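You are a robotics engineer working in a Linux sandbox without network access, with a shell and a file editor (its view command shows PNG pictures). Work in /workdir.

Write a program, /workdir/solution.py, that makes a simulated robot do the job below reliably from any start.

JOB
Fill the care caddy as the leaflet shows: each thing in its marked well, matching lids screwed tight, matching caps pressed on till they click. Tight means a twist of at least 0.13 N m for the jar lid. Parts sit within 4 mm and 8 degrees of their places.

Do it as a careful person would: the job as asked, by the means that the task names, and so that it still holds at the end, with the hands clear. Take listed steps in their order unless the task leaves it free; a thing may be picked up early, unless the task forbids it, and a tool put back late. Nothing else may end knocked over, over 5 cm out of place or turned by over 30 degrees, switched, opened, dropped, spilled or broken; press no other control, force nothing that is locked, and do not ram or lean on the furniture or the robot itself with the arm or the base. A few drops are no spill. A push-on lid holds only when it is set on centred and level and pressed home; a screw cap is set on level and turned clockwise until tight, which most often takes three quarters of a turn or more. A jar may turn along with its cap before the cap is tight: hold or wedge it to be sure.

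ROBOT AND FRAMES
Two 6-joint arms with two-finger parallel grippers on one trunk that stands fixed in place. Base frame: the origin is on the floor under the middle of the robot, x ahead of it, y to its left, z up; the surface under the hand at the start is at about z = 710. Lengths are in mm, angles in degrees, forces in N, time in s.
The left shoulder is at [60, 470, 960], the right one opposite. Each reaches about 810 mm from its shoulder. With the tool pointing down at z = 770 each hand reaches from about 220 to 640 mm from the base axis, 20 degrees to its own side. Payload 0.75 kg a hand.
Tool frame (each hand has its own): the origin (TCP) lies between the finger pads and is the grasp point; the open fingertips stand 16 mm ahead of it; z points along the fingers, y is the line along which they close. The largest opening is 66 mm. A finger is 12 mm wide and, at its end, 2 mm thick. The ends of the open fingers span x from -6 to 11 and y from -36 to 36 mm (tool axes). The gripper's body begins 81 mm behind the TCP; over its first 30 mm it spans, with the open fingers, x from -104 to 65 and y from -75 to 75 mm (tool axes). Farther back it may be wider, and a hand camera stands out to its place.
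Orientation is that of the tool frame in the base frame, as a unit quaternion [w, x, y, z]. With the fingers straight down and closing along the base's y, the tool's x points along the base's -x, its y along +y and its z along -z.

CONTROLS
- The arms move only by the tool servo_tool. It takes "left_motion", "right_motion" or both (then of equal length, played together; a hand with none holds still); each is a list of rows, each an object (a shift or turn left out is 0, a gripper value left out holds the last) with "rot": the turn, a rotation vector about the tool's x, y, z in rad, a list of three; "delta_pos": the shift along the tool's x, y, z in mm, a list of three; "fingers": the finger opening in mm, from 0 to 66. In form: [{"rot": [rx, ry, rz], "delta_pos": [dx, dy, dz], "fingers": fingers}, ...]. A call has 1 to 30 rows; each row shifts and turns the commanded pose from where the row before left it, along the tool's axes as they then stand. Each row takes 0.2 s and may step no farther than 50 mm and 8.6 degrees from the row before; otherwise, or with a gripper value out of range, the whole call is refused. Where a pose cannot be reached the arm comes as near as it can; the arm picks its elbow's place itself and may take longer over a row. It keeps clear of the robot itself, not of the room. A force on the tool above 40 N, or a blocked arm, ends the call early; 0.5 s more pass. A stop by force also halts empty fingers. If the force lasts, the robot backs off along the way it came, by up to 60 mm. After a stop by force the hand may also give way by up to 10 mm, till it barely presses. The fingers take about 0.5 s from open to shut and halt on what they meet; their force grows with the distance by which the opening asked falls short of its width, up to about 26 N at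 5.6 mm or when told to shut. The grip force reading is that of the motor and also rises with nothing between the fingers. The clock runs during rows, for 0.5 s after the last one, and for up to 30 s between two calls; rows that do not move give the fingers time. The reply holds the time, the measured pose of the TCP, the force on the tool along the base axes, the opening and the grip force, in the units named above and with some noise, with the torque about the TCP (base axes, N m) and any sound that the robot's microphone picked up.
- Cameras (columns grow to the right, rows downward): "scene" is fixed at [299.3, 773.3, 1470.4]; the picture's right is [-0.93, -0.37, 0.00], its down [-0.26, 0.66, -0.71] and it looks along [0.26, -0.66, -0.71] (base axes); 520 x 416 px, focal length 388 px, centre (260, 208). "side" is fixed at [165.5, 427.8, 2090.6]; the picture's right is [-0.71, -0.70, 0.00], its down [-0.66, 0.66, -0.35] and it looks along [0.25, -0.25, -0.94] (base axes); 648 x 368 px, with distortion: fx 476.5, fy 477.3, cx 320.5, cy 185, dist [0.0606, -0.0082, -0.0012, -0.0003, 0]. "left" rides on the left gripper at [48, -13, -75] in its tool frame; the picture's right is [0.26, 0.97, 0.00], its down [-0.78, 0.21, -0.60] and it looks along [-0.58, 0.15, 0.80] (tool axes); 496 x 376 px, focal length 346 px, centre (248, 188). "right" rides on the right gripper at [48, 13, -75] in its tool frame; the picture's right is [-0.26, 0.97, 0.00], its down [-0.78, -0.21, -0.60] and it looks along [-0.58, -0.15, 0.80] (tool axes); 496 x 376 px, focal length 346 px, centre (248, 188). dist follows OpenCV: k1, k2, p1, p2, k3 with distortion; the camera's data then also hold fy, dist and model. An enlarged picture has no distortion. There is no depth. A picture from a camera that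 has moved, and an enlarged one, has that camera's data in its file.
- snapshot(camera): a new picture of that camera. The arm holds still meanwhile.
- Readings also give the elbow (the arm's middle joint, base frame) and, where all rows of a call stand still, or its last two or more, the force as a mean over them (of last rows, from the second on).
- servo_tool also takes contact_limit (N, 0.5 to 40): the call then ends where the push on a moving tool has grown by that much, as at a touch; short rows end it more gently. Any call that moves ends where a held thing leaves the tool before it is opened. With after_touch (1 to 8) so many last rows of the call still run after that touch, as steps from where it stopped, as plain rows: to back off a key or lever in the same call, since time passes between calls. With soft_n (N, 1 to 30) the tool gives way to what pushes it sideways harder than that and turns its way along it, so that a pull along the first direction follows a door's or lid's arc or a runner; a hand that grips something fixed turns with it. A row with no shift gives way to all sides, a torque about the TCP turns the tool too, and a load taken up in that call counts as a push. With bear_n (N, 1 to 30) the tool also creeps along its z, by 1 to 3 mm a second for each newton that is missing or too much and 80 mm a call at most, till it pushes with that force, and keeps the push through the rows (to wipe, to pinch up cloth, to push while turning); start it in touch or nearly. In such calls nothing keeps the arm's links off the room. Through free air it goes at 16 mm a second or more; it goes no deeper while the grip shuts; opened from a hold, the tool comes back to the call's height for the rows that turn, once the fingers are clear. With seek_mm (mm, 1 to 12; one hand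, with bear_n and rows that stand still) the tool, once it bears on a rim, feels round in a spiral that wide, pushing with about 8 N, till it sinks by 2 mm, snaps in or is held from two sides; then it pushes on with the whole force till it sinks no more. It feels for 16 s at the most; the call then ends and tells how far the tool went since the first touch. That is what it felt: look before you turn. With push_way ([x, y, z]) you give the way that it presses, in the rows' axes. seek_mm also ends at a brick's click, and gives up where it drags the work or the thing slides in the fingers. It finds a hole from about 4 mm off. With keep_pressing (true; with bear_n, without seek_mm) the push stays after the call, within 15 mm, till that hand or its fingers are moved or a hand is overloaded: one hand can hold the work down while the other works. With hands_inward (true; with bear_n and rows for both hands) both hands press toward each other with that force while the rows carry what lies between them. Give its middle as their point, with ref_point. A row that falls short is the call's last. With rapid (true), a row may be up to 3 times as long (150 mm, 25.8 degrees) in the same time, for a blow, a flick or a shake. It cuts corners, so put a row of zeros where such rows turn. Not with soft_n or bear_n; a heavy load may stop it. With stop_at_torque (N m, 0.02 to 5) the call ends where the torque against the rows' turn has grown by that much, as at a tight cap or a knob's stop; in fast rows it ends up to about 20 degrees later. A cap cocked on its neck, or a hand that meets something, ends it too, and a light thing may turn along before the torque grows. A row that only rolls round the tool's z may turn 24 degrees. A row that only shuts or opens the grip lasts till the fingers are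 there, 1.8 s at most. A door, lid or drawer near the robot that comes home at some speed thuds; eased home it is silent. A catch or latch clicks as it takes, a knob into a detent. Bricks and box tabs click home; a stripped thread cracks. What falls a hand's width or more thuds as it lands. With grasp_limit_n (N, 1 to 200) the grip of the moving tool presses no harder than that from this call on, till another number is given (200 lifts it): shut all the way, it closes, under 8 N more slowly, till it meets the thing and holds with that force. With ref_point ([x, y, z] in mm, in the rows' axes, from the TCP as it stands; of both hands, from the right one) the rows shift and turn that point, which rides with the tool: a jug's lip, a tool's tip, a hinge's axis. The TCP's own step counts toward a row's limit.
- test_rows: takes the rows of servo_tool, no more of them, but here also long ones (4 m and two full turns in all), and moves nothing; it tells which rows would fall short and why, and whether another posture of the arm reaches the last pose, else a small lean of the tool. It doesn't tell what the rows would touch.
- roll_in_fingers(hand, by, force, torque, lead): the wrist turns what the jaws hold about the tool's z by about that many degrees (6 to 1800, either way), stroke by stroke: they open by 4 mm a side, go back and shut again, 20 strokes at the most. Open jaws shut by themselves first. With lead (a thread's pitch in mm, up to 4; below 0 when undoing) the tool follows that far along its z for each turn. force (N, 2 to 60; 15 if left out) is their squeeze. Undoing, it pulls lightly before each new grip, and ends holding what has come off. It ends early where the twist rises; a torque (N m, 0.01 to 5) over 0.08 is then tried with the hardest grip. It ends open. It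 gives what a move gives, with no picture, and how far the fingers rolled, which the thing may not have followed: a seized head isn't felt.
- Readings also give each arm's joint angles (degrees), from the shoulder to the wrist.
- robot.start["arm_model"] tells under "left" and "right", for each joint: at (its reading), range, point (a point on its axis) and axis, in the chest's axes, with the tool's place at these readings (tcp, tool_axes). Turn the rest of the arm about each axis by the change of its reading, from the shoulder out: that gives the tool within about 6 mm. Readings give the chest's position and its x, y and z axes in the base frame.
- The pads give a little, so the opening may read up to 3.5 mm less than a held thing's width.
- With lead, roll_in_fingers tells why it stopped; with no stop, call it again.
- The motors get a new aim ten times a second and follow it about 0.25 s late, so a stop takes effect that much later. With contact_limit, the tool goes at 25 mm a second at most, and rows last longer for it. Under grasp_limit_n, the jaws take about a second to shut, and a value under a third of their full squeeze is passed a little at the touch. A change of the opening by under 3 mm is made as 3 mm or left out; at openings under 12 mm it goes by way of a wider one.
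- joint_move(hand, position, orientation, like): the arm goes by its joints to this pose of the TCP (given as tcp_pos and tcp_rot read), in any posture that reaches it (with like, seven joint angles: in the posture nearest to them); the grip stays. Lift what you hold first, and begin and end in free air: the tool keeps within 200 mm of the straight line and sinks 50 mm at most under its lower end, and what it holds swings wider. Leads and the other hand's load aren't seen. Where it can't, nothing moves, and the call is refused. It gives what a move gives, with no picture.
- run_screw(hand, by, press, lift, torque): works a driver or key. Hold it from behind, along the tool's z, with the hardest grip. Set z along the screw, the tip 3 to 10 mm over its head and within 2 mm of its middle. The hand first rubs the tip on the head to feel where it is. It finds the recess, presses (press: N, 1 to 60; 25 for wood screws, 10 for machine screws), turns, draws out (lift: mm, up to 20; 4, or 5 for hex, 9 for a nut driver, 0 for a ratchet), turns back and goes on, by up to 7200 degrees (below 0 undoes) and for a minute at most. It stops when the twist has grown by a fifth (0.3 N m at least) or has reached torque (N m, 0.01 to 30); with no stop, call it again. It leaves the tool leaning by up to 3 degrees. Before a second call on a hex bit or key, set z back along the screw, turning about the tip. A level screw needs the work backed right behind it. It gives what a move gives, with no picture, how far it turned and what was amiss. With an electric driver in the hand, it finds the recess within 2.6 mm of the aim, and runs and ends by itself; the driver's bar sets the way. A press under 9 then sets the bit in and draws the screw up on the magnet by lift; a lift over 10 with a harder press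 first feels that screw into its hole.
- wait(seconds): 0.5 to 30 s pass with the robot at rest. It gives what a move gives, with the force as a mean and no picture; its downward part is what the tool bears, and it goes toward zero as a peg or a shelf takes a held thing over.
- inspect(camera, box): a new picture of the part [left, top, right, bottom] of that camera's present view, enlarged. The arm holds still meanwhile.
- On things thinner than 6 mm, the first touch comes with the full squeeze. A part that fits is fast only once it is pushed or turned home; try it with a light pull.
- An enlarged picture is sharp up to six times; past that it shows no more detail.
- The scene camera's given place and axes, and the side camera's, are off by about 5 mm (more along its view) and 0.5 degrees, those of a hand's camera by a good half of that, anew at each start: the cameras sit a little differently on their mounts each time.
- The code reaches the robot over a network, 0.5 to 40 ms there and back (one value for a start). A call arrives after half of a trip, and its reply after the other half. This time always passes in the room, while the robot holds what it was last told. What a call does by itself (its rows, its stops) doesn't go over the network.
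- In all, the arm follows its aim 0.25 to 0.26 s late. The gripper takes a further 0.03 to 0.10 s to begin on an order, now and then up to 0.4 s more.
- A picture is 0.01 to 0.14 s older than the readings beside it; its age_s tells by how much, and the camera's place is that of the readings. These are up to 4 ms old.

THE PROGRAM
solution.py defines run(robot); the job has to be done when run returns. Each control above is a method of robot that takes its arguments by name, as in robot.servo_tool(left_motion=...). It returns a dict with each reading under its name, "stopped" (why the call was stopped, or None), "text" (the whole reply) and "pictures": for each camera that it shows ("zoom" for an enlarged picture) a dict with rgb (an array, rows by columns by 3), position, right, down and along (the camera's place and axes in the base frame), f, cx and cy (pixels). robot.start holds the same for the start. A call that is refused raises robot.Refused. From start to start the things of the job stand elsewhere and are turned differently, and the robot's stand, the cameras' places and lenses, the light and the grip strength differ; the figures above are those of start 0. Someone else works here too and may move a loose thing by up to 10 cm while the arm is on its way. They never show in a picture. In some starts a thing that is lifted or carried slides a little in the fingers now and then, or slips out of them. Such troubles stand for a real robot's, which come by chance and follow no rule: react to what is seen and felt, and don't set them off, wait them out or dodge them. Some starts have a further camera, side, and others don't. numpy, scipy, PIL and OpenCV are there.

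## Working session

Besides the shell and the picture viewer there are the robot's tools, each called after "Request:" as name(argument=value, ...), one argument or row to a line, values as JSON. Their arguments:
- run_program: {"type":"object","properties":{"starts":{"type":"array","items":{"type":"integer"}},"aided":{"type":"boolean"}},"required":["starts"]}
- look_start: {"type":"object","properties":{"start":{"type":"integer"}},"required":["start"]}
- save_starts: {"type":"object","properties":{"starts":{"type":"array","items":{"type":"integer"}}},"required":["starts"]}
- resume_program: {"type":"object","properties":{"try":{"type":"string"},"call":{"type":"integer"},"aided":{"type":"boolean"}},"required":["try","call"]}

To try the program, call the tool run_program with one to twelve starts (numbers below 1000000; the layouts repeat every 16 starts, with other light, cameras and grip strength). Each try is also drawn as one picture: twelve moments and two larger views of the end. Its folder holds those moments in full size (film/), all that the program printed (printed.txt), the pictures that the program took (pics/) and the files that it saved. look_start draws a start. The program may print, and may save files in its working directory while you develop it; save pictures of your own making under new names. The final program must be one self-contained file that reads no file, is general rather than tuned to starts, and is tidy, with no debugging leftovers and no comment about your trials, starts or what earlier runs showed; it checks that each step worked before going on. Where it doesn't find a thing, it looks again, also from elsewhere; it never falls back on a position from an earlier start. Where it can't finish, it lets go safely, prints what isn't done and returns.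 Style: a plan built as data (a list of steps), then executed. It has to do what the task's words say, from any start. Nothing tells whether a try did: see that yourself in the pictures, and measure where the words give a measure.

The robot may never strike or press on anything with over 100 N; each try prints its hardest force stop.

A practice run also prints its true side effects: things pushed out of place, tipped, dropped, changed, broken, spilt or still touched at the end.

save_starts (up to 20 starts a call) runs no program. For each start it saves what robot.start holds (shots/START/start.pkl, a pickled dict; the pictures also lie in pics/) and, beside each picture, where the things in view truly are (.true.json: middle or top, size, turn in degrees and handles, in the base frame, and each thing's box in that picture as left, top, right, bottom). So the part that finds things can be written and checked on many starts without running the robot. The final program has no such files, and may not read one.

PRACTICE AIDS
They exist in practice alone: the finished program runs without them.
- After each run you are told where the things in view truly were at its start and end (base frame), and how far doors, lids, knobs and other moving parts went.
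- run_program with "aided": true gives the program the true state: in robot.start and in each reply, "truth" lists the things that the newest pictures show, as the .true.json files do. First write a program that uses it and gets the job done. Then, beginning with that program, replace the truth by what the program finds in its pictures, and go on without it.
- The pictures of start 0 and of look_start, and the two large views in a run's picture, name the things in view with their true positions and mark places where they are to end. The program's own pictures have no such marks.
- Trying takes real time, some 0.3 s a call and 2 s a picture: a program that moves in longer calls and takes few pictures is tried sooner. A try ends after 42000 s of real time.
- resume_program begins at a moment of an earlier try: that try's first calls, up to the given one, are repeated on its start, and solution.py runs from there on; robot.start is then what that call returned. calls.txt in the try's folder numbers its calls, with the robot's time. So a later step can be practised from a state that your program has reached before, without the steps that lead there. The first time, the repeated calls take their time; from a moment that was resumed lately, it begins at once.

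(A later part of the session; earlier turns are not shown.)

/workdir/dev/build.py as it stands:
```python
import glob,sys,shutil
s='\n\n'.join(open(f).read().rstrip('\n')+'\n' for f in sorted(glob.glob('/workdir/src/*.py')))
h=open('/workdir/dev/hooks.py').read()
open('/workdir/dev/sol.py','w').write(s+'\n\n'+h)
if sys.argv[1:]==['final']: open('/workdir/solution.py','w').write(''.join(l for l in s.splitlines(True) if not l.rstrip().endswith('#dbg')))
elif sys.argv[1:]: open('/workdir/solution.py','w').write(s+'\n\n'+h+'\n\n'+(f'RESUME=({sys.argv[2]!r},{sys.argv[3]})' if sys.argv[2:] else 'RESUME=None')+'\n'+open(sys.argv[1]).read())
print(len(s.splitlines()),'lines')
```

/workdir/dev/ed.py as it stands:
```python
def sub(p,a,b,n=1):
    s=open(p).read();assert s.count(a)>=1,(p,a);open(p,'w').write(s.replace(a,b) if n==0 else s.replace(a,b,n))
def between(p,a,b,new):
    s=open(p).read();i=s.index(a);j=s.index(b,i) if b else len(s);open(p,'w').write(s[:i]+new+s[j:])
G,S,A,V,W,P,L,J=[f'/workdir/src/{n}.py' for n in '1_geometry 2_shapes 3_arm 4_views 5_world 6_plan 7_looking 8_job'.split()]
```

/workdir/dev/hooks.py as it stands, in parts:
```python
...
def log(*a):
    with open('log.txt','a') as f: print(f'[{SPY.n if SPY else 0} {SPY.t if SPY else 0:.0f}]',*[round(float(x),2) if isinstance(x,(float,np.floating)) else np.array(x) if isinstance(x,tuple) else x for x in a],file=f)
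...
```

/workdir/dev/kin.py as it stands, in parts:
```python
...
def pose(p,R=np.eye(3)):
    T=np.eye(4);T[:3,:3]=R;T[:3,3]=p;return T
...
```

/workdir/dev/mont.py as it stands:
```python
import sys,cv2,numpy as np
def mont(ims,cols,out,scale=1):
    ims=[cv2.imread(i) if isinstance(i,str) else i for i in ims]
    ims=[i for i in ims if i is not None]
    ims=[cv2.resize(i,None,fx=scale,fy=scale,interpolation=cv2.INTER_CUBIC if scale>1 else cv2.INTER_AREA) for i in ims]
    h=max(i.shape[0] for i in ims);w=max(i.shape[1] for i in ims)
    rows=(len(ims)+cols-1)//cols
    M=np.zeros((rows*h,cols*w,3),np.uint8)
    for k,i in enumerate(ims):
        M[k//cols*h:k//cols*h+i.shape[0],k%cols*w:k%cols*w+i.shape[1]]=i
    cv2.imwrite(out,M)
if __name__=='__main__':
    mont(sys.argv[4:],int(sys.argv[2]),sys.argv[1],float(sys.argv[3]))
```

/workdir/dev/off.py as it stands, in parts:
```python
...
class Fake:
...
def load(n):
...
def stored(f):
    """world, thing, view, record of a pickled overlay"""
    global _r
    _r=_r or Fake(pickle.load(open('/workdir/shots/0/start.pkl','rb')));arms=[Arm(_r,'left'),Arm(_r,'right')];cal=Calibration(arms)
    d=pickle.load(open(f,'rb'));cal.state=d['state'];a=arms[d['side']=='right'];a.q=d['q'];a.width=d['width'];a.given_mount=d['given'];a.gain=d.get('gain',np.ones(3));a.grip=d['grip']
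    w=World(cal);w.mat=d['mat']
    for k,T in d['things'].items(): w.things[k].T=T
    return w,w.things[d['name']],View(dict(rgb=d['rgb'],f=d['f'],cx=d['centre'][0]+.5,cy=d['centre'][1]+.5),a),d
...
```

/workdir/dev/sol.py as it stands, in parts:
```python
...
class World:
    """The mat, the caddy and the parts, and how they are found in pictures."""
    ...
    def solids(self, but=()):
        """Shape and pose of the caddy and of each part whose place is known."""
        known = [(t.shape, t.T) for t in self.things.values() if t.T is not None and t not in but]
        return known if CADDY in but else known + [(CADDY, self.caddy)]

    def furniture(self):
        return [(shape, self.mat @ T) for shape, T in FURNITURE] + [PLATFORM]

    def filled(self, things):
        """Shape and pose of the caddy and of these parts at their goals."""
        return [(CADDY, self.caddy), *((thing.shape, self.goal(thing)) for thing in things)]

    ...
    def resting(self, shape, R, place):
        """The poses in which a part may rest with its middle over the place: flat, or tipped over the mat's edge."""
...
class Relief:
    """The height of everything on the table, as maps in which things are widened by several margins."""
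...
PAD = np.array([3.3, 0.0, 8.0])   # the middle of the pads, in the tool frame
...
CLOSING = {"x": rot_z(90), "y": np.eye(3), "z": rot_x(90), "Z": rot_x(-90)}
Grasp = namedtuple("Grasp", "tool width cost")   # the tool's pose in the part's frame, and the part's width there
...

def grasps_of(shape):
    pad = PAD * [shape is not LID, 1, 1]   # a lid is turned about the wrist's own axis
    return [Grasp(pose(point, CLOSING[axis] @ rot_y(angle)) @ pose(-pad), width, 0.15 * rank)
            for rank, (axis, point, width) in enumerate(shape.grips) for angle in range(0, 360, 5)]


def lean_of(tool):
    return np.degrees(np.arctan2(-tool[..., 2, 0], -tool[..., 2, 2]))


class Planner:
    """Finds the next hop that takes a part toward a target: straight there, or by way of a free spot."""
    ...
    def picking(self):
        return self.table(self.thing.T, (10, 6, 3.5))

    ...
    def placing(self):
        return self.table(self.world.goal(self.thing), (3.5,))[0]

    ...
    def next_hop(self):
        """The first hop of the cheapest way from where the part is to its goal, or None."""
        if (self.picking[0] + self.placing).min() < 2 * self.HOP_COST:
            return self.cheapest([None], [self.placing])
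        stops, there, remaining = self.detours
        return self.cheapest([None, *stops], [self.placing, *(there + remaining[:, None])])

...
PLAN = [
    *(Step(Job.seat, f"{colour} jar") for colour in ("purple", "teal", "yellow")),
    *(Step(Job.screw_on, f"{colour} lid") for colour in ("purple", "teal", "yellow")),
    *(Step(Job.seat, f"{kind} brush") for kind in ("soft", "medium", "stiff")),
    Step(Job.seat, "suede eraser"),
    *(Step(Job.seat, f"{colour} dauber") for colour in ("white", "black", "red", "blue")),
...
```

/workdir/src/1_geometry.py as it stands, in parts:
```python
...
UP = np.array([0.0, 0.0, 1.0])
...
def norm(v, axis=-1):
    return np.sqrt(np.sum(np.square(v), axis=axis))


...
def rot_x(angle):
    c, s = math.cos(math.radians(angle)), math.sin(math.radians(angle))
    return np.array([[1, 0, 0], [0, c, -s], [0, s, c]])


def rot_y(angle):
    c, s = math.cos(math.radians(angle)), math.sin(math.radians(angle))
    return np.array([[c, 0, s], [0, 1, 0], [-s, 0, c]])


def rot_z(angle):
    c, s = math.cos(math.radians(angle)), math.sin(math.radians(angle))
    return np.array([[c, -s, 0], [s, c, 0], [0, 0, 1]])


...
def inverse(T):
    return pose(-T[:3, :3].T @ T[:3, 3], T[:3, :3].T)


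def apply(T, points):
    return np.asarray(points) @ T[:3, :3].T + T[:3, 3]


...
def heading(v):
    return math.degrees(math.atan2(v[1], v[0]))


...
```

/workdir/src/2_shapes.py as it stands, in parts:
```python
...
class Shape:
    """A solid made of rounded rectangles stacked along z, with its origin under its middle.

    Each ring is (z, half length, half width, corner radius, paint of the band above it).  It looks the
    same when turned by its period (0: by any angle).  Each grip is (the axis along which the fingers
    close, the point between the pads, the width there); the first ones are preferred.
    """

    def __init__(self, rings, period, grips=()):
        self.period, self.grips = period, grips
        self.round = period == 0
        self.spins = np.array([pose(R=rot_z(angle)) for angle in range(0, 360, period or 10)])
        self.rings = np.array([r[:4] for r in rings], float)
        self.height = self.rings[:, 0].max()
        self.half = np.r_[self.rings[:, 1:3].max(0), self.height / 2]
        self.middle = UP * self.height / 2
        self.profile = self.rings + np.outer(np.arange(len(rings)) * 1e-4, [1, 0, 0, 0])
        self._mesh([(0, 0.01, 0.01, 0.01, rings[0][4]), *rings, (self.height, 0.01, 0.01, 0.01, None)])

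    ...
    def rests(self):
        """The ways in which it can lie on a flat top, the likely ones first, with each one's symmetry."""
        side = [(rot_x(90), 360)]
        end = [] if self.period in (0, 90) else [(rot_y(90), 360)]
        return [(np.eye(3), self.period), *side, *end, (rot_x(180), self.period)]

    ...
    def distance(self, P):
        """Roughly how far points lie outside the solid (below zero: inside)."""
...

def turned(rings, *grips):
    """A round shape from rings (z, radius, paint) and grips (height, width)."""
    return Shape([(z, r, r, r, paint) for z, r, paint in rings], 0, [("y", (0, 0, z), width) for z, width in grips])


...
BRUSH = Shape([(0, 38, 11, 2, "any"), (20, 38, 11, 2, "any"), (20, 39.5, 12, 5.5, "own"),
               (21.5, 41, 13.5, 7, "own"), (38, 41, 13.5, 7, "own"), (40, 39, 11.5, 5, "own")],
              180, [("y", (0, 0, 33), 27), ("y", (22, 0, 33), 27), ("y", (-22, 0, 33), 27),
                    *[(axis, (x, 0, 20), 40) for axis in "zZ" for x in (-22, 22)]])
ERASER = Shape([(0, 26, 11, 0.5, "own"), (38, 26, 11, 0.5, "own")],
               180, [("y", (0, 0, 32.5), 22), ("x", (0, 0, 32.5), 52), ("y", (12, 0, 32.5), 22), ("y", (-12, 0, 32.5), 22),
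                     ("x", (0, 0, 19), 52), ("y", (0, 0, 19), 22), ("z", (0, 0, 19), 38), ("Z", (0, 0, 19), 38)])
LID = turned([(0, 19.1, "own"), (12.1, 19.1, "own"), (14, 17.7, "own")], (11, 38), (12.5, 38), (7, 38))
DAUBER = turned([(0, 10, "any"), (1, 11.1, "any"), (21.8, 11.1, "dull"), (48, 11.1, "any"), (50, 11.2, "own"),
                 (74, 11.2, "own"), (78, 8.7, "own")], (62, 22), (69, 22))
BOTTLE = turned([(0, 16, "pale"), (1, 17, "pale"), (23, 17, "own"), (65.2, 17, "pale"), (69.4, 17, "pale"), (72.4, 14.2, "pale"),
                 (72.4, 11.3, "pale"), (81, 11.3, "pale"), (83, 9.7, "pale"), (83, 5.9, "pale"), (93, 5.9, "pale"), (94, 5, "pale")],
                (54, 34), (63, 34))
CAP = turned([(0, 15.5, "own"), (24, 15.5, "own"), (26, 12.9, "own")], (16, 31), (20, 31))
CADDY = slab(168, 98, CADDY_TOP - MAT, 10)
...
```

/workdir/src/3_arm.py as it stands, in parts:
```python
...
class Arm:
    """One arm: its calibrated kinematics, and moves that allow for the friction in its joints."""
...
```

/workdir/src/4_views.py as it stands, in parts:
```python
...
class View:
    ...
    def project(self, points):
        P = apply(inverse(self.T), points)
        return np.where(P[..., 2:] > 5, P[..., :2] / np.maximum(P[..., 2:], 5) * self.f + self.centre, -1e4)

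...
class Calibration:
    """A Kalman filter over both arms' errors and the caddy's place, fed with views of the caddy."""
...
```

```bash
cd /workdir && grep -n "stiff brush" runs/030_start223/log.txt | head -12 | cut -c1-190; grep -n " hop " runs/030_start223/log.txt | head -20| cut -c1-150;  ls runs/030_start223/*.pkl runs/030_start223/d/*found*; sed -n 733,746p runs/030_start212/log.txt | cut -c1-170
```

```text
63:[136 186] find stiff brush 0.3 [340.19 262.52 733.27] [0.07 0.01 1.  ]
493:[617 884] SAVE 617 stiff brush
494:[617 884] hop stiff brush left lean -0.76 open 47.0 [276.  80. 710.] 9.25
498:[621 894] check stiff brush 0.59 [0.71 0.74] [-2.07  0.79 -0.34] [-0.41  1.44  3.67]
517:[645 921] check stiff brush 0.6 [0.72 0.75] [-0.36  3.13  0.23] [ 0.01  0.05 -0.67]
518:[645 921] hop stiff brush right lean 25.01 open 47.0 None 3.71
522:[649 931] check stiff brush 0.25 [0.33 0.66] [-53.6  -46.83  -0.05] [-0.   -0.07 11.59]
523:[649 931] TROUBLE stiff brush no hand can take it there
524:[653 937] TROUBLE stiff brush no hand can take it there
525:[657 943] TROUBLE stiff brush no hand can take it there
526:[659 946] TROUBLE stiff brush no hand can take it there
527:[661 949] TROUBLE stiff brush no hand can take it there
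66:[136 186] hop purple jar right lean 0.03 open 60.0 None 2.28
95:[168 250] hop teal jar right lean 9.98 open 60.0 None 2.06
124:[200 284] hop yellow jar right lean 10.02 open 60.0 None 2.19
153:[232 315] hop purple lid right lean -0.0 open 58.0 None 1.83
229:[319 452] hop teal lid right lean -0.0 open 58.0 None 1.94
305:[404 588] hop yellow lid right lean 0.0 open 58.0 None 2.0
384:[493 724] hop soft brush left lean 0.02 open 47.0 [276.  80. 710.] 7.97
407:[520 763] hop soft brush right lean 9.99 open 47.0 None 2.49
438:[554 805] hop medium brush left lean -4.29 open 47.0 [276.  80. 710.] 8.44
461:[581 841] hop medium brush right lean 10.0 open 47.0 None 2.59
494:[617 884] hop stiff brush left lean -0.76 open 47.0 [276.  80. 710.] 9.25
518:[645 921] hop stiff brush right lean 25.01 open 47.0 None 3.71
530:[665 955] hop suede eraser right lean 9.36 open 42.0 None 3.13
564:[702 996] hop white dauber right lean 20.02 open 42.0 None 2.56
593:[734 1030] hop black dauber right lean 24.99 open 42.0 None 3.06
622:[766 1062] hop red dauber right lean 35.0 open 42.0 None 5.1
654:[801 1100] hop blue dauber right lean 39.98 open 42.0 None 7.72
682:[833 1133] hop cleaner bottle left lean 10.01 open 54.0 None 2.08
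713:[867 1173] hop protector bottle left lean 15.0 open 54.0 None 2.56
742:[899 1206] hop freshener bottle left lean -10.04 open 54.0 [235.3 323.5 727. ] 13.42
runs/030_start223/state1009.pkl
runs/030_start223/state1066.pkl
runs/030_start223/state1119.pkl
runs/030_start223/state136.pkl
runs/030_start223/state168.pkl
runs/030_start223/state200.pkl
runs/030_start223/state232.pkl
runs/030_start223/state319.pkl
runs/030_start223/state404.pkl
runs/030_start223/state493.pkl
runs/030_start223/state554.pkl
runs/030_start223/state617.pkl
runs/030_start223/state663.pkl
runs/030_start223/state702.pkl
runs/030_start223/state734.pkl
runs/030_start223/state766.pkl
runs/030_start223/state801.pkl
runs/030_start223/state833.pkl
runs/030_start223/state867.pkl
runs/030_start223/state899.pkl
runs/030_start223/state956.pkl
[953 1348] hop suede eraser right lean 5.02 open 42.0 [ 320. -308.  710.] 10.92
[953 1348] travel right 0 0 11
[956 1362]    caddy None 0 [0 0] [565.05 141.81 -99.68]
[956 1362] check suede eraser 0.0 [0. 0.] [-0.46  0.29 -0.09] [ 0.   -0.    1.03]
[956 1362] TROUBLE stiff brush the suede eraser is not where it was
[960 1367] travel right 0 0 11
[963 1371]    caddy True 0 [857.   749.     5.85] [564.65 141.91 -99.88]
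[963 1371] travel right 0 0 11
[966 1372]    caddy True 0 [869.   763.     2.65] [564.53 141.86 -99.92]
[966 1372] travel right 0 0 11
[969 1376]    caddy True 0 [1110.    948.      3.77] [564.26 141.78 -99.92]
[969 1376] find suede eraser 0.67 [ 493.12 -183.06  726.8 ] [-0.  1. -0.]
[969 1376] hop stiff brush left lean -1.39 open 47.0 [292. 172. 710.] 18.06
[969 1376] travel right 0 0 11ls: cannot access 'runs/030_start223/d/*found*': No such file or directory
```

```bash
cd /workdir && cat >> dev/off.py <<'E'
def state(run,call):
    """world and arms of a saved state"""
    global _r
    _r=_r or Fake(pickle.load(open('/workdir/shots/0/start.pkl','rb')));arms=[Arm(_r,'left'),Arm(_r,'right')];cal=Calibration(arms)
    d=pickle.load(open(f'/workdir/runs/{run}/state{call}.pkl','rb'));cal.state=d['state'];w=World(cal);w.mat=d['mat']
    for k,(T,done) in d['things'].items(): t=w.things[k];t.T=T;t.done=t.placed=done
    return w,arms
def plan_map(w,out,marks=()):
    r=Relief(w.furniture()+w.solids());h=np.clip((r.maps[0].astype(float)-10)*1.8,0,255).astype(np.uint8)
    im=cv2.applyColorMap(h,cv2.COLORMAP_TURBO)
    for p in marks: cv2.circle(im,(int(p[0]),int(p[1])+800),4,(255,255,255),-1)
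    cv2.imwrite(out,im[200:1600,100:800].transpose(1,0,2)[::-1,::-1])
E
cat > dev/t53.py <<'E'
from off import *
for call in (1031,1598):
    w,arms=state('030_start212',call);t=w.things['suede eraser'];p=Planner(w,arms,t)
    print(t.middle,t.T[:3,:3],'pick',p.picking[0].min(),'place',p.placing.min(),np.isfinite(p.placing).sum())
    stops,there,rem=p.detours;print(len(stops),rem.min(),np.isfinite(rem).sum(),(p.picking[0]+there).min())
    h=p.next_hop();print(h and (h.arm.side,h.stop))
    plan_map(w,f'/workdir/v/m{call}.png',[s[:3,3] for s in stops])
mont(['/workdir/v/m1031.png','/workdir/v/m1598.png'],1,'/workdir/v/a.png',0.8)
E
cd dev && python3 t53.py
```

```text
[ 493.12 -183.06  726.8 ] [[-0.99 -0.    0.12]
 [ 0.12  0.    0.99]
 [-0.    1.   -0.  ]] pick 1.083384086963918 place 2.1864267718711137 80
300 7.195932783911096 180 3.0425112775698313
None
[ 493.12 -183.06  726.8 ] [[-0.99 -0.    0.12]
 [ 0.12  0.    0.99]
 [-0.    1.   -0.  ]] pick 1.0842536781873093 place 2.184203242286242 80
330 7.2082941647741094 198 2.949580033993055
None
```

View /workdir/v/a.png

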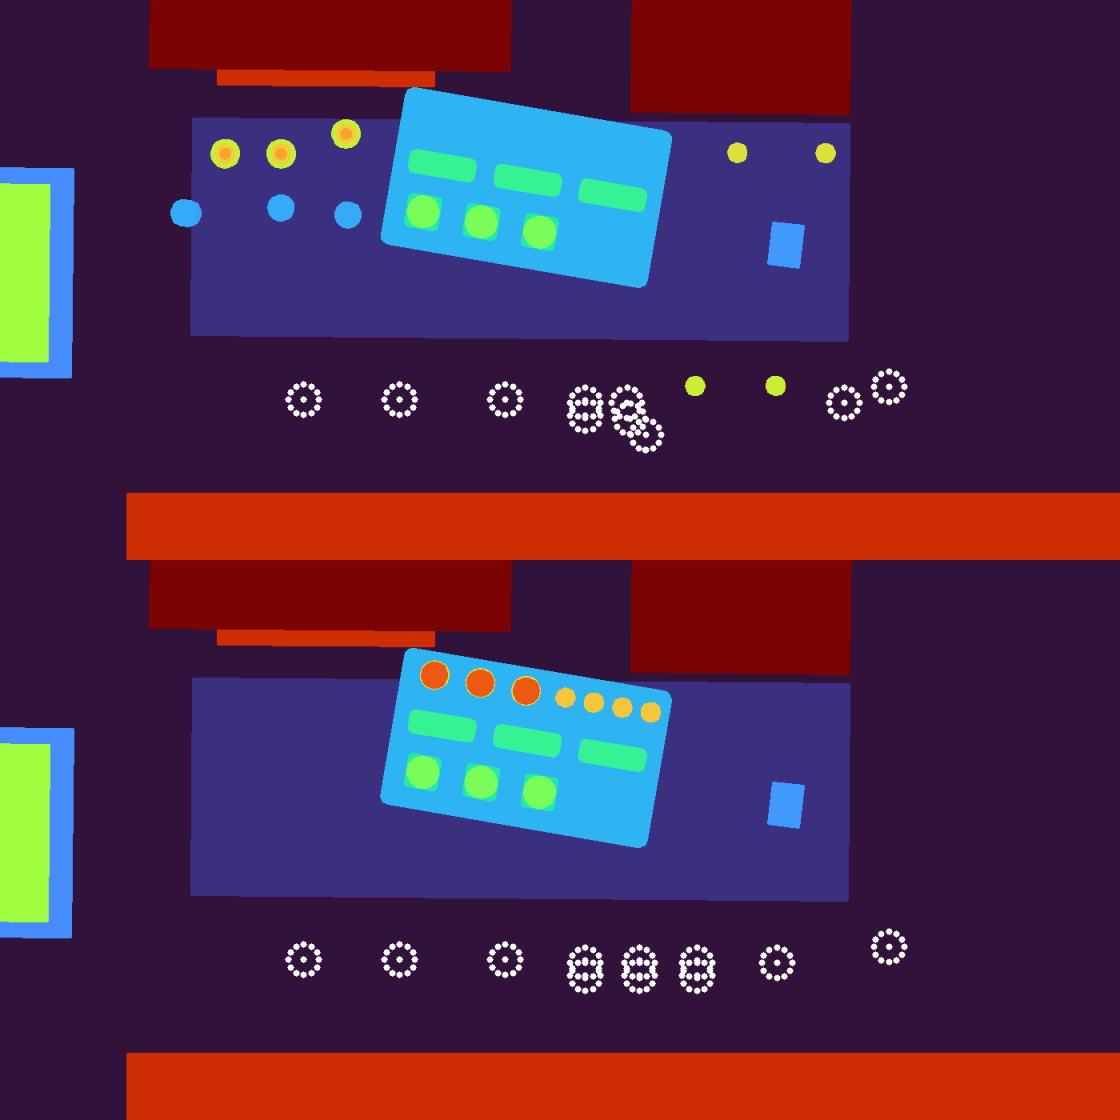

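```bash
cd /workdir && cat > dev/t54.py <<'E'
# planner coverage: each kind of part, each way of lying, random places within 100 mm of where it may stand
from off import *
import collections
rng=np.random.default_rng(int(sys.argv[1])); N=int(sys.argv[2]); names=[s.part for s in PLAN]
kinds=sys.argv[3].split(',') if sys.argv[3:] else ['jar','lid','brush','eraser','dauber','bottle','cap']
runs=[f.split('/')[3] for f in glob.glob('/workdir/runs/030*/log.txt')+glob.glob('/workdir/runs/029_start1[01][057]/log.txt')+glob.glob('/workdir/runs/021_start17/log.txt')]
def chain(w,arms,t):
    for k in range(6):
        h=Planner(w,arms,t).next_hop()
        if h is None: return -k-1
        if h.stop is None: return k+1
        t.T=h.stop
    return -9
for kind in kinds:
  for wi in range(4):
    res=[];bad=[]
    for n in range(N):
        run=runs[rng.integers(len(runs))];name=rng.choice([x for x in names if x.endswith(kind)])
        calls=[int(l.split()[3]) for l in open(f'/workdir/runs/{run}/log.txt') if 'SAVE' in l and l.strip().endswith(name)]
        w,arms=state(run,calls[0]);t=w.things[name]
        if wi>=len(t.shape.rests()) or t.T is None: continue
        rest=t.shape.rests()[wi][0]
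        base=t.middle if rng.random()<0.6 else np.array([rng.uniform(280,330),rng.uniform(-100,100),0])
        for _ in range(200):
            a=rng.uniform(0,6.3);p=base[:2]+rng.uniform(30,100)*np.array([np.cos(a),np.sin(a)])
            T=w.resting(t.shape,rot_z(rng.uniform(0,360))@rest,p)[0];c=apply(T,t.shape.corners[::2])
            lo=c.copy();lo[:,2]=730
            if all(s.distance(apply(inverse(S),lo)).min()>4 and s.distance(apply(inverse(S),c)).min()>4 for s,S in w.solids([t])+w.furniture()[1:]): break
        else: continue
        t.T=T;r=chain(w,arms,t)
        if r<0:
            t.T=T;pl=Planner(w,arms,t,w.filled([x for x in w.things.values() if x.placed]));r2=pl.next_hop() is not None
            bad.append((run[9:],name.split()[0],p.round().astype(int).tolist(),round(heading(T[:3,0 if wi in(0,3) or t.shape in (BRUSH,ERASER) else 2])),r,'clutter' if r2 else 'nopick' if np.isinf(pl.picking[0].min()) else 'noway'))
        res.append(r)
    if res: print(kind,'way',wi,f'{sum(r>0 for r in res)}/{len(res)}',np.mean([r for r in res if r>0] or [0]).round(1),*[b for b in bad if b[-1]!='clutter'][:6],'clutter',sum(b[-1]=='clutter' for b in bad),flush=True)
E
cd dev && (OMP_NUM_THREADS=1 timeout 570 python3 t54.py 0 8 jar,lid,cap,dauber > /tmp/a.txt 2>&1 & OMP_NUM_THREADS=1 timeout 570 python3 t54.py 0 8 eraser,brush,bottle > /tmp/b.txt 2>&1; wait); cat /tmp/a.txt /tmp/b.txt
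```

```text
jar way 0 8/8 1.5 clutter 0
jar way 1 8/8 1.2 clutter 0
jar way 2 6/8 2.2 clutter 2
lid way 0 8/8 1.1 clutter 0
lid way 1 7/8 1.4 ('212', 'purple', [223, 47], -91, -1, 'nopick') clutter 0
lid way 2 0/8 0.0 ('115', 'teal', [433, -337], 84, -1, 'nopick') ('115', 'yellow', [362, -398], -27, -1, 'nopick') ('107', 'yellow', [279, -67], 167, -1, 'nopick') ('218', 'yellow', [312, -15], 52, -1, 'nopick') ('107', 'yellow', [275, -19], 23, -1, 'nopick') ('223', 'yellow', [259, -73], -99, -1, 'nopick') clutter 1
cap way 0 8/8 1.2 clutter 0
cap way 1 8/8 1.5 clutter 0
cap way 2 0/8 0.0 ('115', 'orange', [478, 296], 33, -1, 'nopick') ('212', 'green', [478, 520], 48, -1, 'nopick') ('218', 'orange', [381, 113], -111, -1, 'nopick') ('221', 'green', [285, 338], -100, -1, 'nopick') ('212', 'pink', [349, -62], -1, -1, 'nopick') ('218', 'pink', [529, 294], -39, -1, 'nopick') clutter 0
dauber way 0 8/8 1.1 clutter 0
dauber way 1 0/8 0.0 ('107', 'blue', [610, -278], 165, -1, 'noway') ('213', 'black', [280, -175], 146, -1, 'noway') ('110', 'red', [490, -158], -10, -1, 'noway') ('212', 'blue', [328, -212], 72, -1, 'noway') ('213', 'blue', [296, -11], 88, -1, 'noway') ('115', 'black', [316, 48], -87, -1, 'noway') clutter 0
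eraser way 0 8/8 1.0 clutter 0
eraser way 1 1/8 1.0 ('110', 'suede', [397, -410], 86, -1, 'noway') ('107', 'suede', [319, 17], -73, -1, 'noway') ('110', 'suede', [309, -361], -118, -1, 'noway') ('223', 'suede', [451, -504], 38, -1, 'noway') ('212', 'suede', [242, 90], -137, -1, 'noway') ('107', 'suede', [331, -73], -169, -1, 'noway') clutter 0
eraser way 2 8/8 1.8 clutter 0
eraser way 3 7/8 2.0 ('221', 'suede', [347, -57], -152, -1, 'noway') clutter 0
brush way 0 7/8 1.0 ('212', 'stiff', [438, 490], -8, -1, 'noway') clutter 0
brush way 1 6/8 2.2 ('212', 'stiff', [289, 24], -84, -1, 'noway') ('212', 'stiff', [381, 537], -89, -1, 'noway') clutter 0
brush way 2 8/8 1.5 clutter 0
brush way 3 1/8 2.0 ('210', 'soft', [274, 87], -157, -1, 'nopick') ('208', 'stiff', [444, 531], -38, -1, 'nopick') ('208', 'soft', [452, 283], -178, -1, 'nopick') ('221', 'stiff', [494, 536], 69, -1, 'nopick') ('218', 'soft', [307, 27], 130, -1, 'nopick') ('17', 'medium', [275, 409], -117, -1, 'nopick') clutter 0
bottle way 0 8/8 1.0 clutter 0
bottle way 1 7/8 1.6 clutter 1
bottle way 2 7/8 2.3 ('17', 'cleaner', [210, -50], -79, -1, 'noway') clutter 0
```

```bash
cd /workdir; for f in runs/02[0-9]*/log.txt runs/030*/log.txt; do grep -B2 -A14 "STOPPED.*left the tool" $f | grep "grip 0\|travel\|TROUBLE\|find \|closed" | awk -v f=$f '{print substr(f,6,14) " " substr($0,1,120)}' | grep -v "travel .* 0 0 11"; done | cut -c1-140 | head -70
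```

```text
020_start1/log [163 263] grip 0.54 foot [-0.91 -0.23  0.37] turn [-0.01  0.    0.  ] w 39.2
020_start1/log [164 265] travel right 810 0 11
020_start1/log [165 267] TROUBLE purple jar the right arm was stopped: stopped in row 4 (right hand): the held thing left the tool; the
020_start1/log [176 281] find purple jar 0.56 [ 517.13 -331.4   738.53] [ 0. -0.  1.]
020_start9/log [177 278] closed 39.2 40 32.8 [-0.25 -0.58 -0.39]
020_start9/log [179 278] grip 0.55 foot [-0.04 -0.15 -0.13] turn [ 0.03 -0.02 -0.11] w 39.2
020_start9/log [180 281] TROUBLE purple jar the right arm was stopped: stopped in row 6 (right hand): the held thing left the tool; the
020_start9/log [191 294] find purple jar 0.57 [ 528.93 -160.74  738.56] [ 0. -0.  1.]
021_start29/lo [216 332] grip 0.49 foot [-0.37 -0.23  0.24] turn [ 0.16 -0.01  0.12] w 39.1
021_start29/lo [217 334] travel right 810 48 11
021_start29/lo [218 337] TROUBLE purple jar the right arm was stopped: stopped in row 11 (right hand): the held thing left the tool; th
021_start29/lo [229 351] find purple jar 0.53 [ 481.85 -177.33  738.35] [-0. -0.  1.]
024_start41/lo [249 368] grip 0.54 foot [-1.25 -0.16 -0.94] turn [-0.14 -0.03 -0.26] w 39.1
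024_start41/lo [250 370] travel right 810 0 11
024_start41/lo [251 372] TROUBLE teal jar the right arm was stopped: stopped in row 9 (right hand): the held thing left the tool; the c
024_start41/lo [262 386] find teal jar 0.46 [385.4  -79.81 736.08] [-0.  1. -0.]
029_start28/lo [308 445] grip 0.63 foot [0.2  0.09 0.53] turn [ 0.17 -0.06  0.12] w 39.3
029_start28/lo [309 447] travel right 810 0 11
029_start28/lo [310 451] TROUBLE yellow jar the right arm was stopped: stopped in row 12 (right hand): the held thing left the tool; th
029_start28/lo [324 467] find yellow jar 0.57 [355.3  -56.81 736.61] [ 0.12 -0.17  0.98]
030_start115/l [210 319] closed 39.1 40 31.2 [1.42 0.06 0.46]
030_start115/l [212 320] grip 0.57 foot [-1.39  0.02 -0.22] turn [-0.25 -0.03  0.12] w 39.1
030_start115/l [213 322] TROUBLE teal jar the right arm was stopped: stopped in row 6 (right hand): the held thing left the tool; the c
030_start115/l [227 339] find teal jar 0.68 [ 510.21 -342.29  738.72] [ 0. -0.  1.]
030_start115/l [713 1052] grip 0.76 foot [-0.54 -0.33  0.25] turn [ 0.04 -0.01 -0.19] w 25.8
030_start115/l [714 1054] travel left 840 0 11
030_start115/l [715 1056] TROUBLE soft brush the left arm was stopped: stopped in row 5 (left hand): the held thing left the tool; the 
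030_start115/l [729 1073] find soft brush 0.86 [398.58 275.42 736.28] [ 0. -0.  1.]
030_start212/l [436 642] closed 36.2 38 25.5 [ 1.09 -0.79 -0.3 ]
030_start212/l [438 659] TROUBLE teal lid the left arm was stopped: stopped in row 17 (left hand): the held thing left the tool; the co
030_start212/l [454 684] closed 37.0 38 26.0 [ 0.51  0.95 -0.45]
030_start212/l [488 720] TROUBLE teal lid the left arm was stopped: stopped in row 13 (left hand): the held thing left the tool; the co
030_start212/l [505 742] closed 37.0 38 26.4 [-0.59 -0.79 -1.38]
030_start212/l [540 778] TROUBLE teal lid the left arm was stopped: stopped in row 15 (left hand): the held thing left the tool; the co
030_start212/l [548 790] TROUBLE teal lid it does not sit in its place
030_start212/l [649 898] TROUBLE teal lid the left arm was stopped: stopped in row 13 (left hand): the held thing left the tool; the co
030_start212/l [657 910] TROUBLE teal lid it does not sit in its place
030_start221/l [334 475] closed 39.1 40 33.1 [-0.66 -0.13 -0.05]
030_start221/l [336 476] grip 0.5 foot [ 0.54  0.06 -0.02] turn [-0.19  0.05 -0.25] w 39.1
030_start221/l [337 479] TROUBLE yellow jar the left arm was stopped: stopped in row 6 (left hand): the held thing left the tool; the c
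030_start221/l [351 495] find yellow jar 0.39 [323.27 416.36 732.9 ] [ 0. -0.  1.]
030_start221/l [830 1215] closed 38.8 40 33.3 [-0.91  0.01 -0.65]
030_start221/l [832 1216] grip 0.28 foot [0.48 0.09 0.57] turn [ 0.37  0.01 -0.01] w 38.8
030_start221/l [833 1218] TROUBLE stiff brush the left arm was stopped: stopped in row 6 (left hand): the held thing left the tool; the
030_start221/l [847 1234] find stiff brush 0.38 [429.17 508.44 723.53] [ 0. -1.  0.]
030_start221/l [886 1316] closed 25.8 27 33.3 [-0.11  0.24 -0.65]
030_start221/l [888 1317] grip 0.34 foot [-0.27 -0.56  1.02] turn [ 0.02 -0.05 -0.47] w 25.8
030_start221/l [889 1319] TROUBLE stiff brush the right arm was stopped: stopped in row 6 (right hand): the held thing left the tool; t
030_start221/l [903 1336] find stiff brush 0.42 [266.47 -61.47 749.86] [-0.02  0.22 -0.98]
030_start221/l [903 1336] travel right 780 0 11
```

```bash
cd /workdir && cat > dev/t55.py <<'E'
from off import *
ims=[]
fs=['/workdir/runs/030_start212/d/0969_found.pkl']+[f for f in sorted(glob.glob('/workdir/runs/030_start2[01][038]/d/*_check.pkl')+glob.glob('/workdir/runs/030_start22[13]/d/*_check.pkl')) if pickle.load(open(f,'rb'))['name']=='suede eraser']
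for f in fs[:8]:
    w,t,v,d=stored(f);c=v.project(apply(d['T'],t.shape.middle));r=int(45*v.f/norm(v.eye-apply(d['T'],t.shape.middle)))
    im=cv2.getRectSubPix(v.raw,(2*r,2*r),tuple(c));ims.append(cv2.resize(im,(360,360),interpolation=cv2.INTER_CUBIC)[...,::-1])
mont(ims,4,'/workdir/v/a.png')
E
cd dev && python3 t55.py
```

```text
(no output)
```

View /workdir/v/a.png

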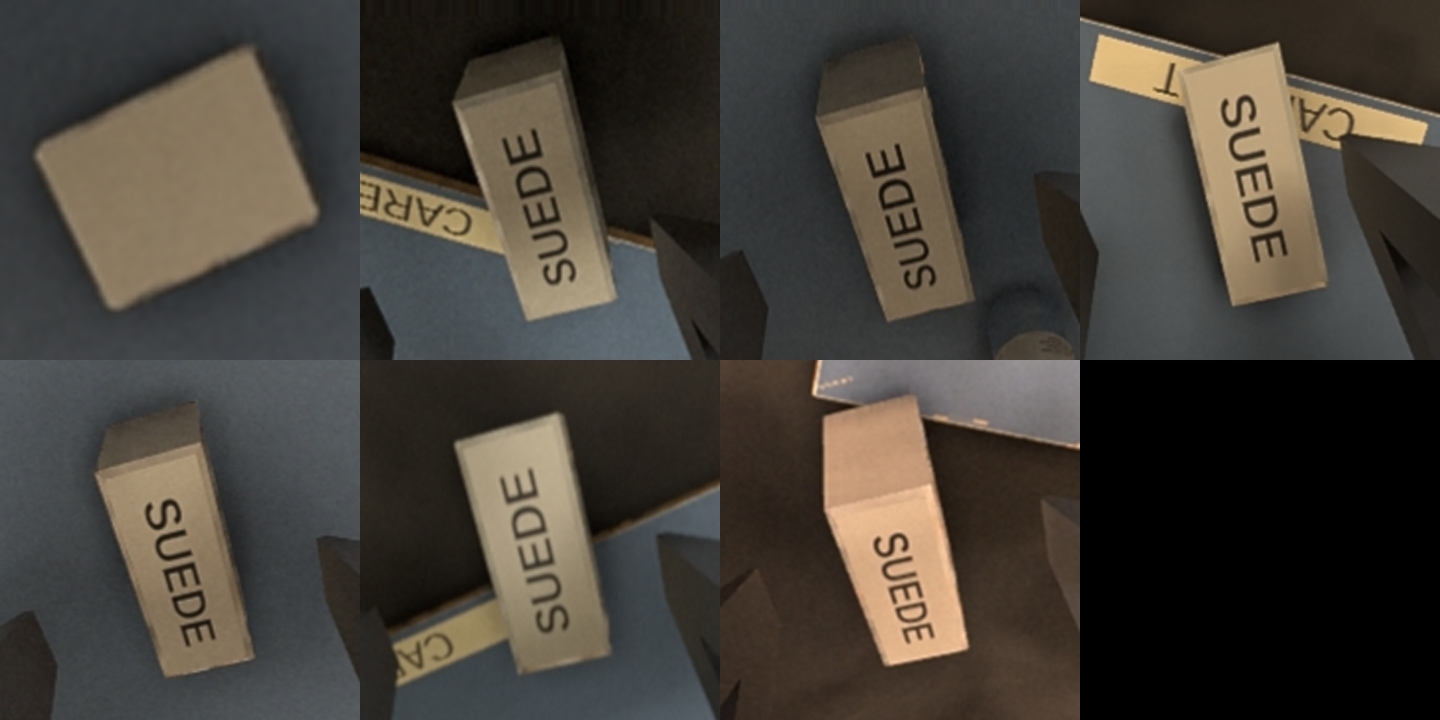

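```bash
cd /workdir && cat > /tmp/e.py <<'E'
import sys; sys.path.insert(0,'/workdir/dev')
from ed import *
sub(S,'''    close, the point between the pads, the width there); the first ones are preferred.
    """

    def __init__(self, rings, period, grips=()):
        self.period, self.grips = period, grips
''','''    close, the point between the pads, the width there); the first ones are preferred.  Nips are grips
    with the very fingertips, for when it has fallen over.
    """

    def __init__(self, rings, period, grips=(), nips=()):
        self.period, self.grips, self.nips = period, grips, nips
''')
sub(S,'''def turned(rings, *grips):
    """A round shape from rings (z, radius, paint) and grips (height, width)."""
    return Shape([(z, r, r, r, paint) for z, r, paint in rings], 0, [("y", (0, 0, z), width) for z, width in grips])
''','''def turned(rings, width, *heights):
    """A round shape from rings (z, radius, paint), its width, and the heights of its grips and of its nips."""
    return Shape([(z, r, r, r, paint) for z, r, paint in rings], 0, *([("y", (0, 0, z), width) for z in kind] for kind in heights))
''')
sub(S,'''                    *[(axis, (x, 0, 20), 40) for axis in "zZ" for x in (-22, 22)]])
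''','''                    *[(axis, (x, 0, 20), 40) for axis in "zZ" for x in (-22, 22)]],
              [("y", (x, 0, 27), 27) for x in (-22, 22)])
''')
sub(S,'''("y", (-12, 0, 32.5), 22),
                     ("x", (0, 0, 19), 52), ("y", (0, 0, 19), 22), ("z", (0, 0, 19), 38), ("Z", (0, 0, 19), 38)])
''','''("y", (-12, 0, 32.5), 22),
                     ("y", (0, 0, 19), 22)],
               [("x", (0, 0, 19), 52), ("x", (0, 0, 30), 52), ("z", (0, 0, 19), 38), ("Z", (0, 0, 19), 38)])
''')
sub(S,'(11, 38), (12.5, 38), (7, 38))','38, (11, 12.5, 7), (4,))')
sub(S,'(62, 22), (69, 22))','22, (62, 69), (60,))')
sub(S,'(54, 34), (63, 34))','34, (54, 63))')
sub(S,'(16, 31), (20, 31))','31, (16, 20), (12,))')
between(P,'def grasps_of(shape):','def lean_of','''def grasps_of(shape):
    pad = PAD * [shape is not LID, 1, 1]   # a lid is turned about the wrist's own axis
    return [Grasp(pose(point, CLOSING[axis] @ rot_y(angle)) @ pose(-pad - depth * UP), width, extra + 0.15 * rank)
            for grips, depth, extra in ((shape.grips, 0, 0), (shape.nips, 4, 2))
            for rank, (axis, point, width) in enumerate(grips) for angle in range(0, 360, 5)]


''')
E
python3 /tmp/e.py && python3 dev/build.py && cd dev && (OMP_NUM_THREADS=1 timeout 570 python3 t54.py 0 8 lid,cap,dauber > /tmp/a.txt 2>&1 & OMP_NUM_THREADS=1 timeout 570 python3 t54.py 0 8 eraser,brush > /tmp/b.txt 2>&1; wait); cat /tmp/a.txt /tmp/b.txt
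```

```text
2167 lines
lid way 0 8/8 1.0 clutter 0
lid way 1 7/8 1.9 ('17', 'teal', [234, 16], -79, -1, 'nopick') clutter 0
lid way 2 8/8 2.1 clutter 0
cap way 0 8/8 1.0 clutter 0
cap way 1 8/8 1.4 clutter 0
cap way 2 8/8 2.0 clutter 0
dauber way 0 8/8 1.0 clutter 0
eraser way 0 8/8 1.0 clutter 0
eraser way 1 8/8 1.8 clutter 0
eraser way 2 8/8 1.8 clutter 0
eraser way 3 8/8 2.0 clutter 0
brush way 0 7/8 1.0 ('212', 'stiff', [438, 490], -8, -1, 'noway') clutter 0
brush way 1 6/8 2.2 ('212', 'stiff', [289, 24], -84, -1, 'noway') ('212', 'stiff', [381, 537], -89, -1, 'noway') clutter 0
brush way 2 8/8 1.5 clutter 0
brush way 3 7/8 2.1 ('17', 'medium', [275, 409], -117, -1, 'noway') clutter 0
```

```bash
cd /workdir/dev && cat > t56.py <<'E'
from off import *
import cProfile,pstats
w,arms=state('030_start208',[int(l.split()[3]) for l in open('/workdir/runs/030_start208/log.txt') if 'SAVE' in l and 'red dauber' in l][0])
t=w.things['red dauber'];t.T=w.resting(t.shape,rot_z(40)@rot_x(90),[500,-250])[0]
pr=cProfile.Profile();pr.enable()
for k in range(4):
    t0=time.time();p=Planner(w,arms,t);h=p.next_hop();print(time.time()-t0,h and (h.arm.side,lean_of(t.T@h.spin@h.grasp.tool),h.grasp.cost,h.stop is not None and h.stop[:3,2:],p.total))
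    if h is None or h.stop is None: break
    t.T=h.stop
pr.disable();pstats.Stats(pr).sort_stats('tottime').print_stats(6)
E
OMP_NUM_THREADS=1 timeout 500 python3 t56.py 2>&1 | cut -c1-160 | head -40
```

```text
6.399641275405884 ('right', -29.999999999999986, 2.0, False, 11.853183690646663)
         217375 function calls in 6.400 seconds

   Ordered by: internal time
   List reduced from 165 to 6 due to restriction <6>

   ncalls  tottime  percall  cumtime  percall filename:lineno(function)
      164    3.305    0.020    5.833    0.036 /workdir/dev/sol.py:1319(clearance)
     8664    2.102    0.000    2.102    0.000 {method 'reduce' of 'numpy.ufunc' objects}
     4857    0.208    0.000    0.478    0.000 /workdir/dev/sol.py:1324(<genexpr>)
      212    0.154    0.001    6.358    0.030 /workdir/dev/sol.py:1370(costs)
      212    0.119    0.001    0.164    0.001 /workdir/dev/sol.py:353(joints_for)
```

```bash
cd /workdir && for r in 030_start221 021_start29; do grep -n "drawn\|SAVE" runs/$r/log.txt | head -3 | cut -c1-150; grep "caddy True" runs/$r/log.txt | awk 'NR%22==1' | sed 's/.*\[\([^]]*\)\]$/\1/' | tr '\n' '|'; echo; done
```

```text
120:[200 301] drawn [-36.64   6.58   4.35] [ 14.7 -10.3  -5.9] [567.35  54.03 -89.45]
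123:[204 307] SAVE 204 purple jar
177:[265 390] SAVE 265 teal jar
567.37  49.53 -89.79|566.78  53.54 -89.55|526.13  50.26 -95.05|526.8   50.02 -95.26|526.95  49.99 -95.39|528.37  50.03 -95.28|
119:[199 301] drawn [-35.43   4.22   3.77] [ 15.5 -12.2  -5.9] [567.29  54.06 -89.43]
122:[203 306] SAVE 203 purple jar
201:[295 424] SAVE 295 teal jar
561.51  48.9  -89.7 |566.1   53.37 -89.62|528.24  49.08 -95.85|530.64  48.95 -96.06|531.21  48.33 -96.09|531.15  48.54 -95.94|
```

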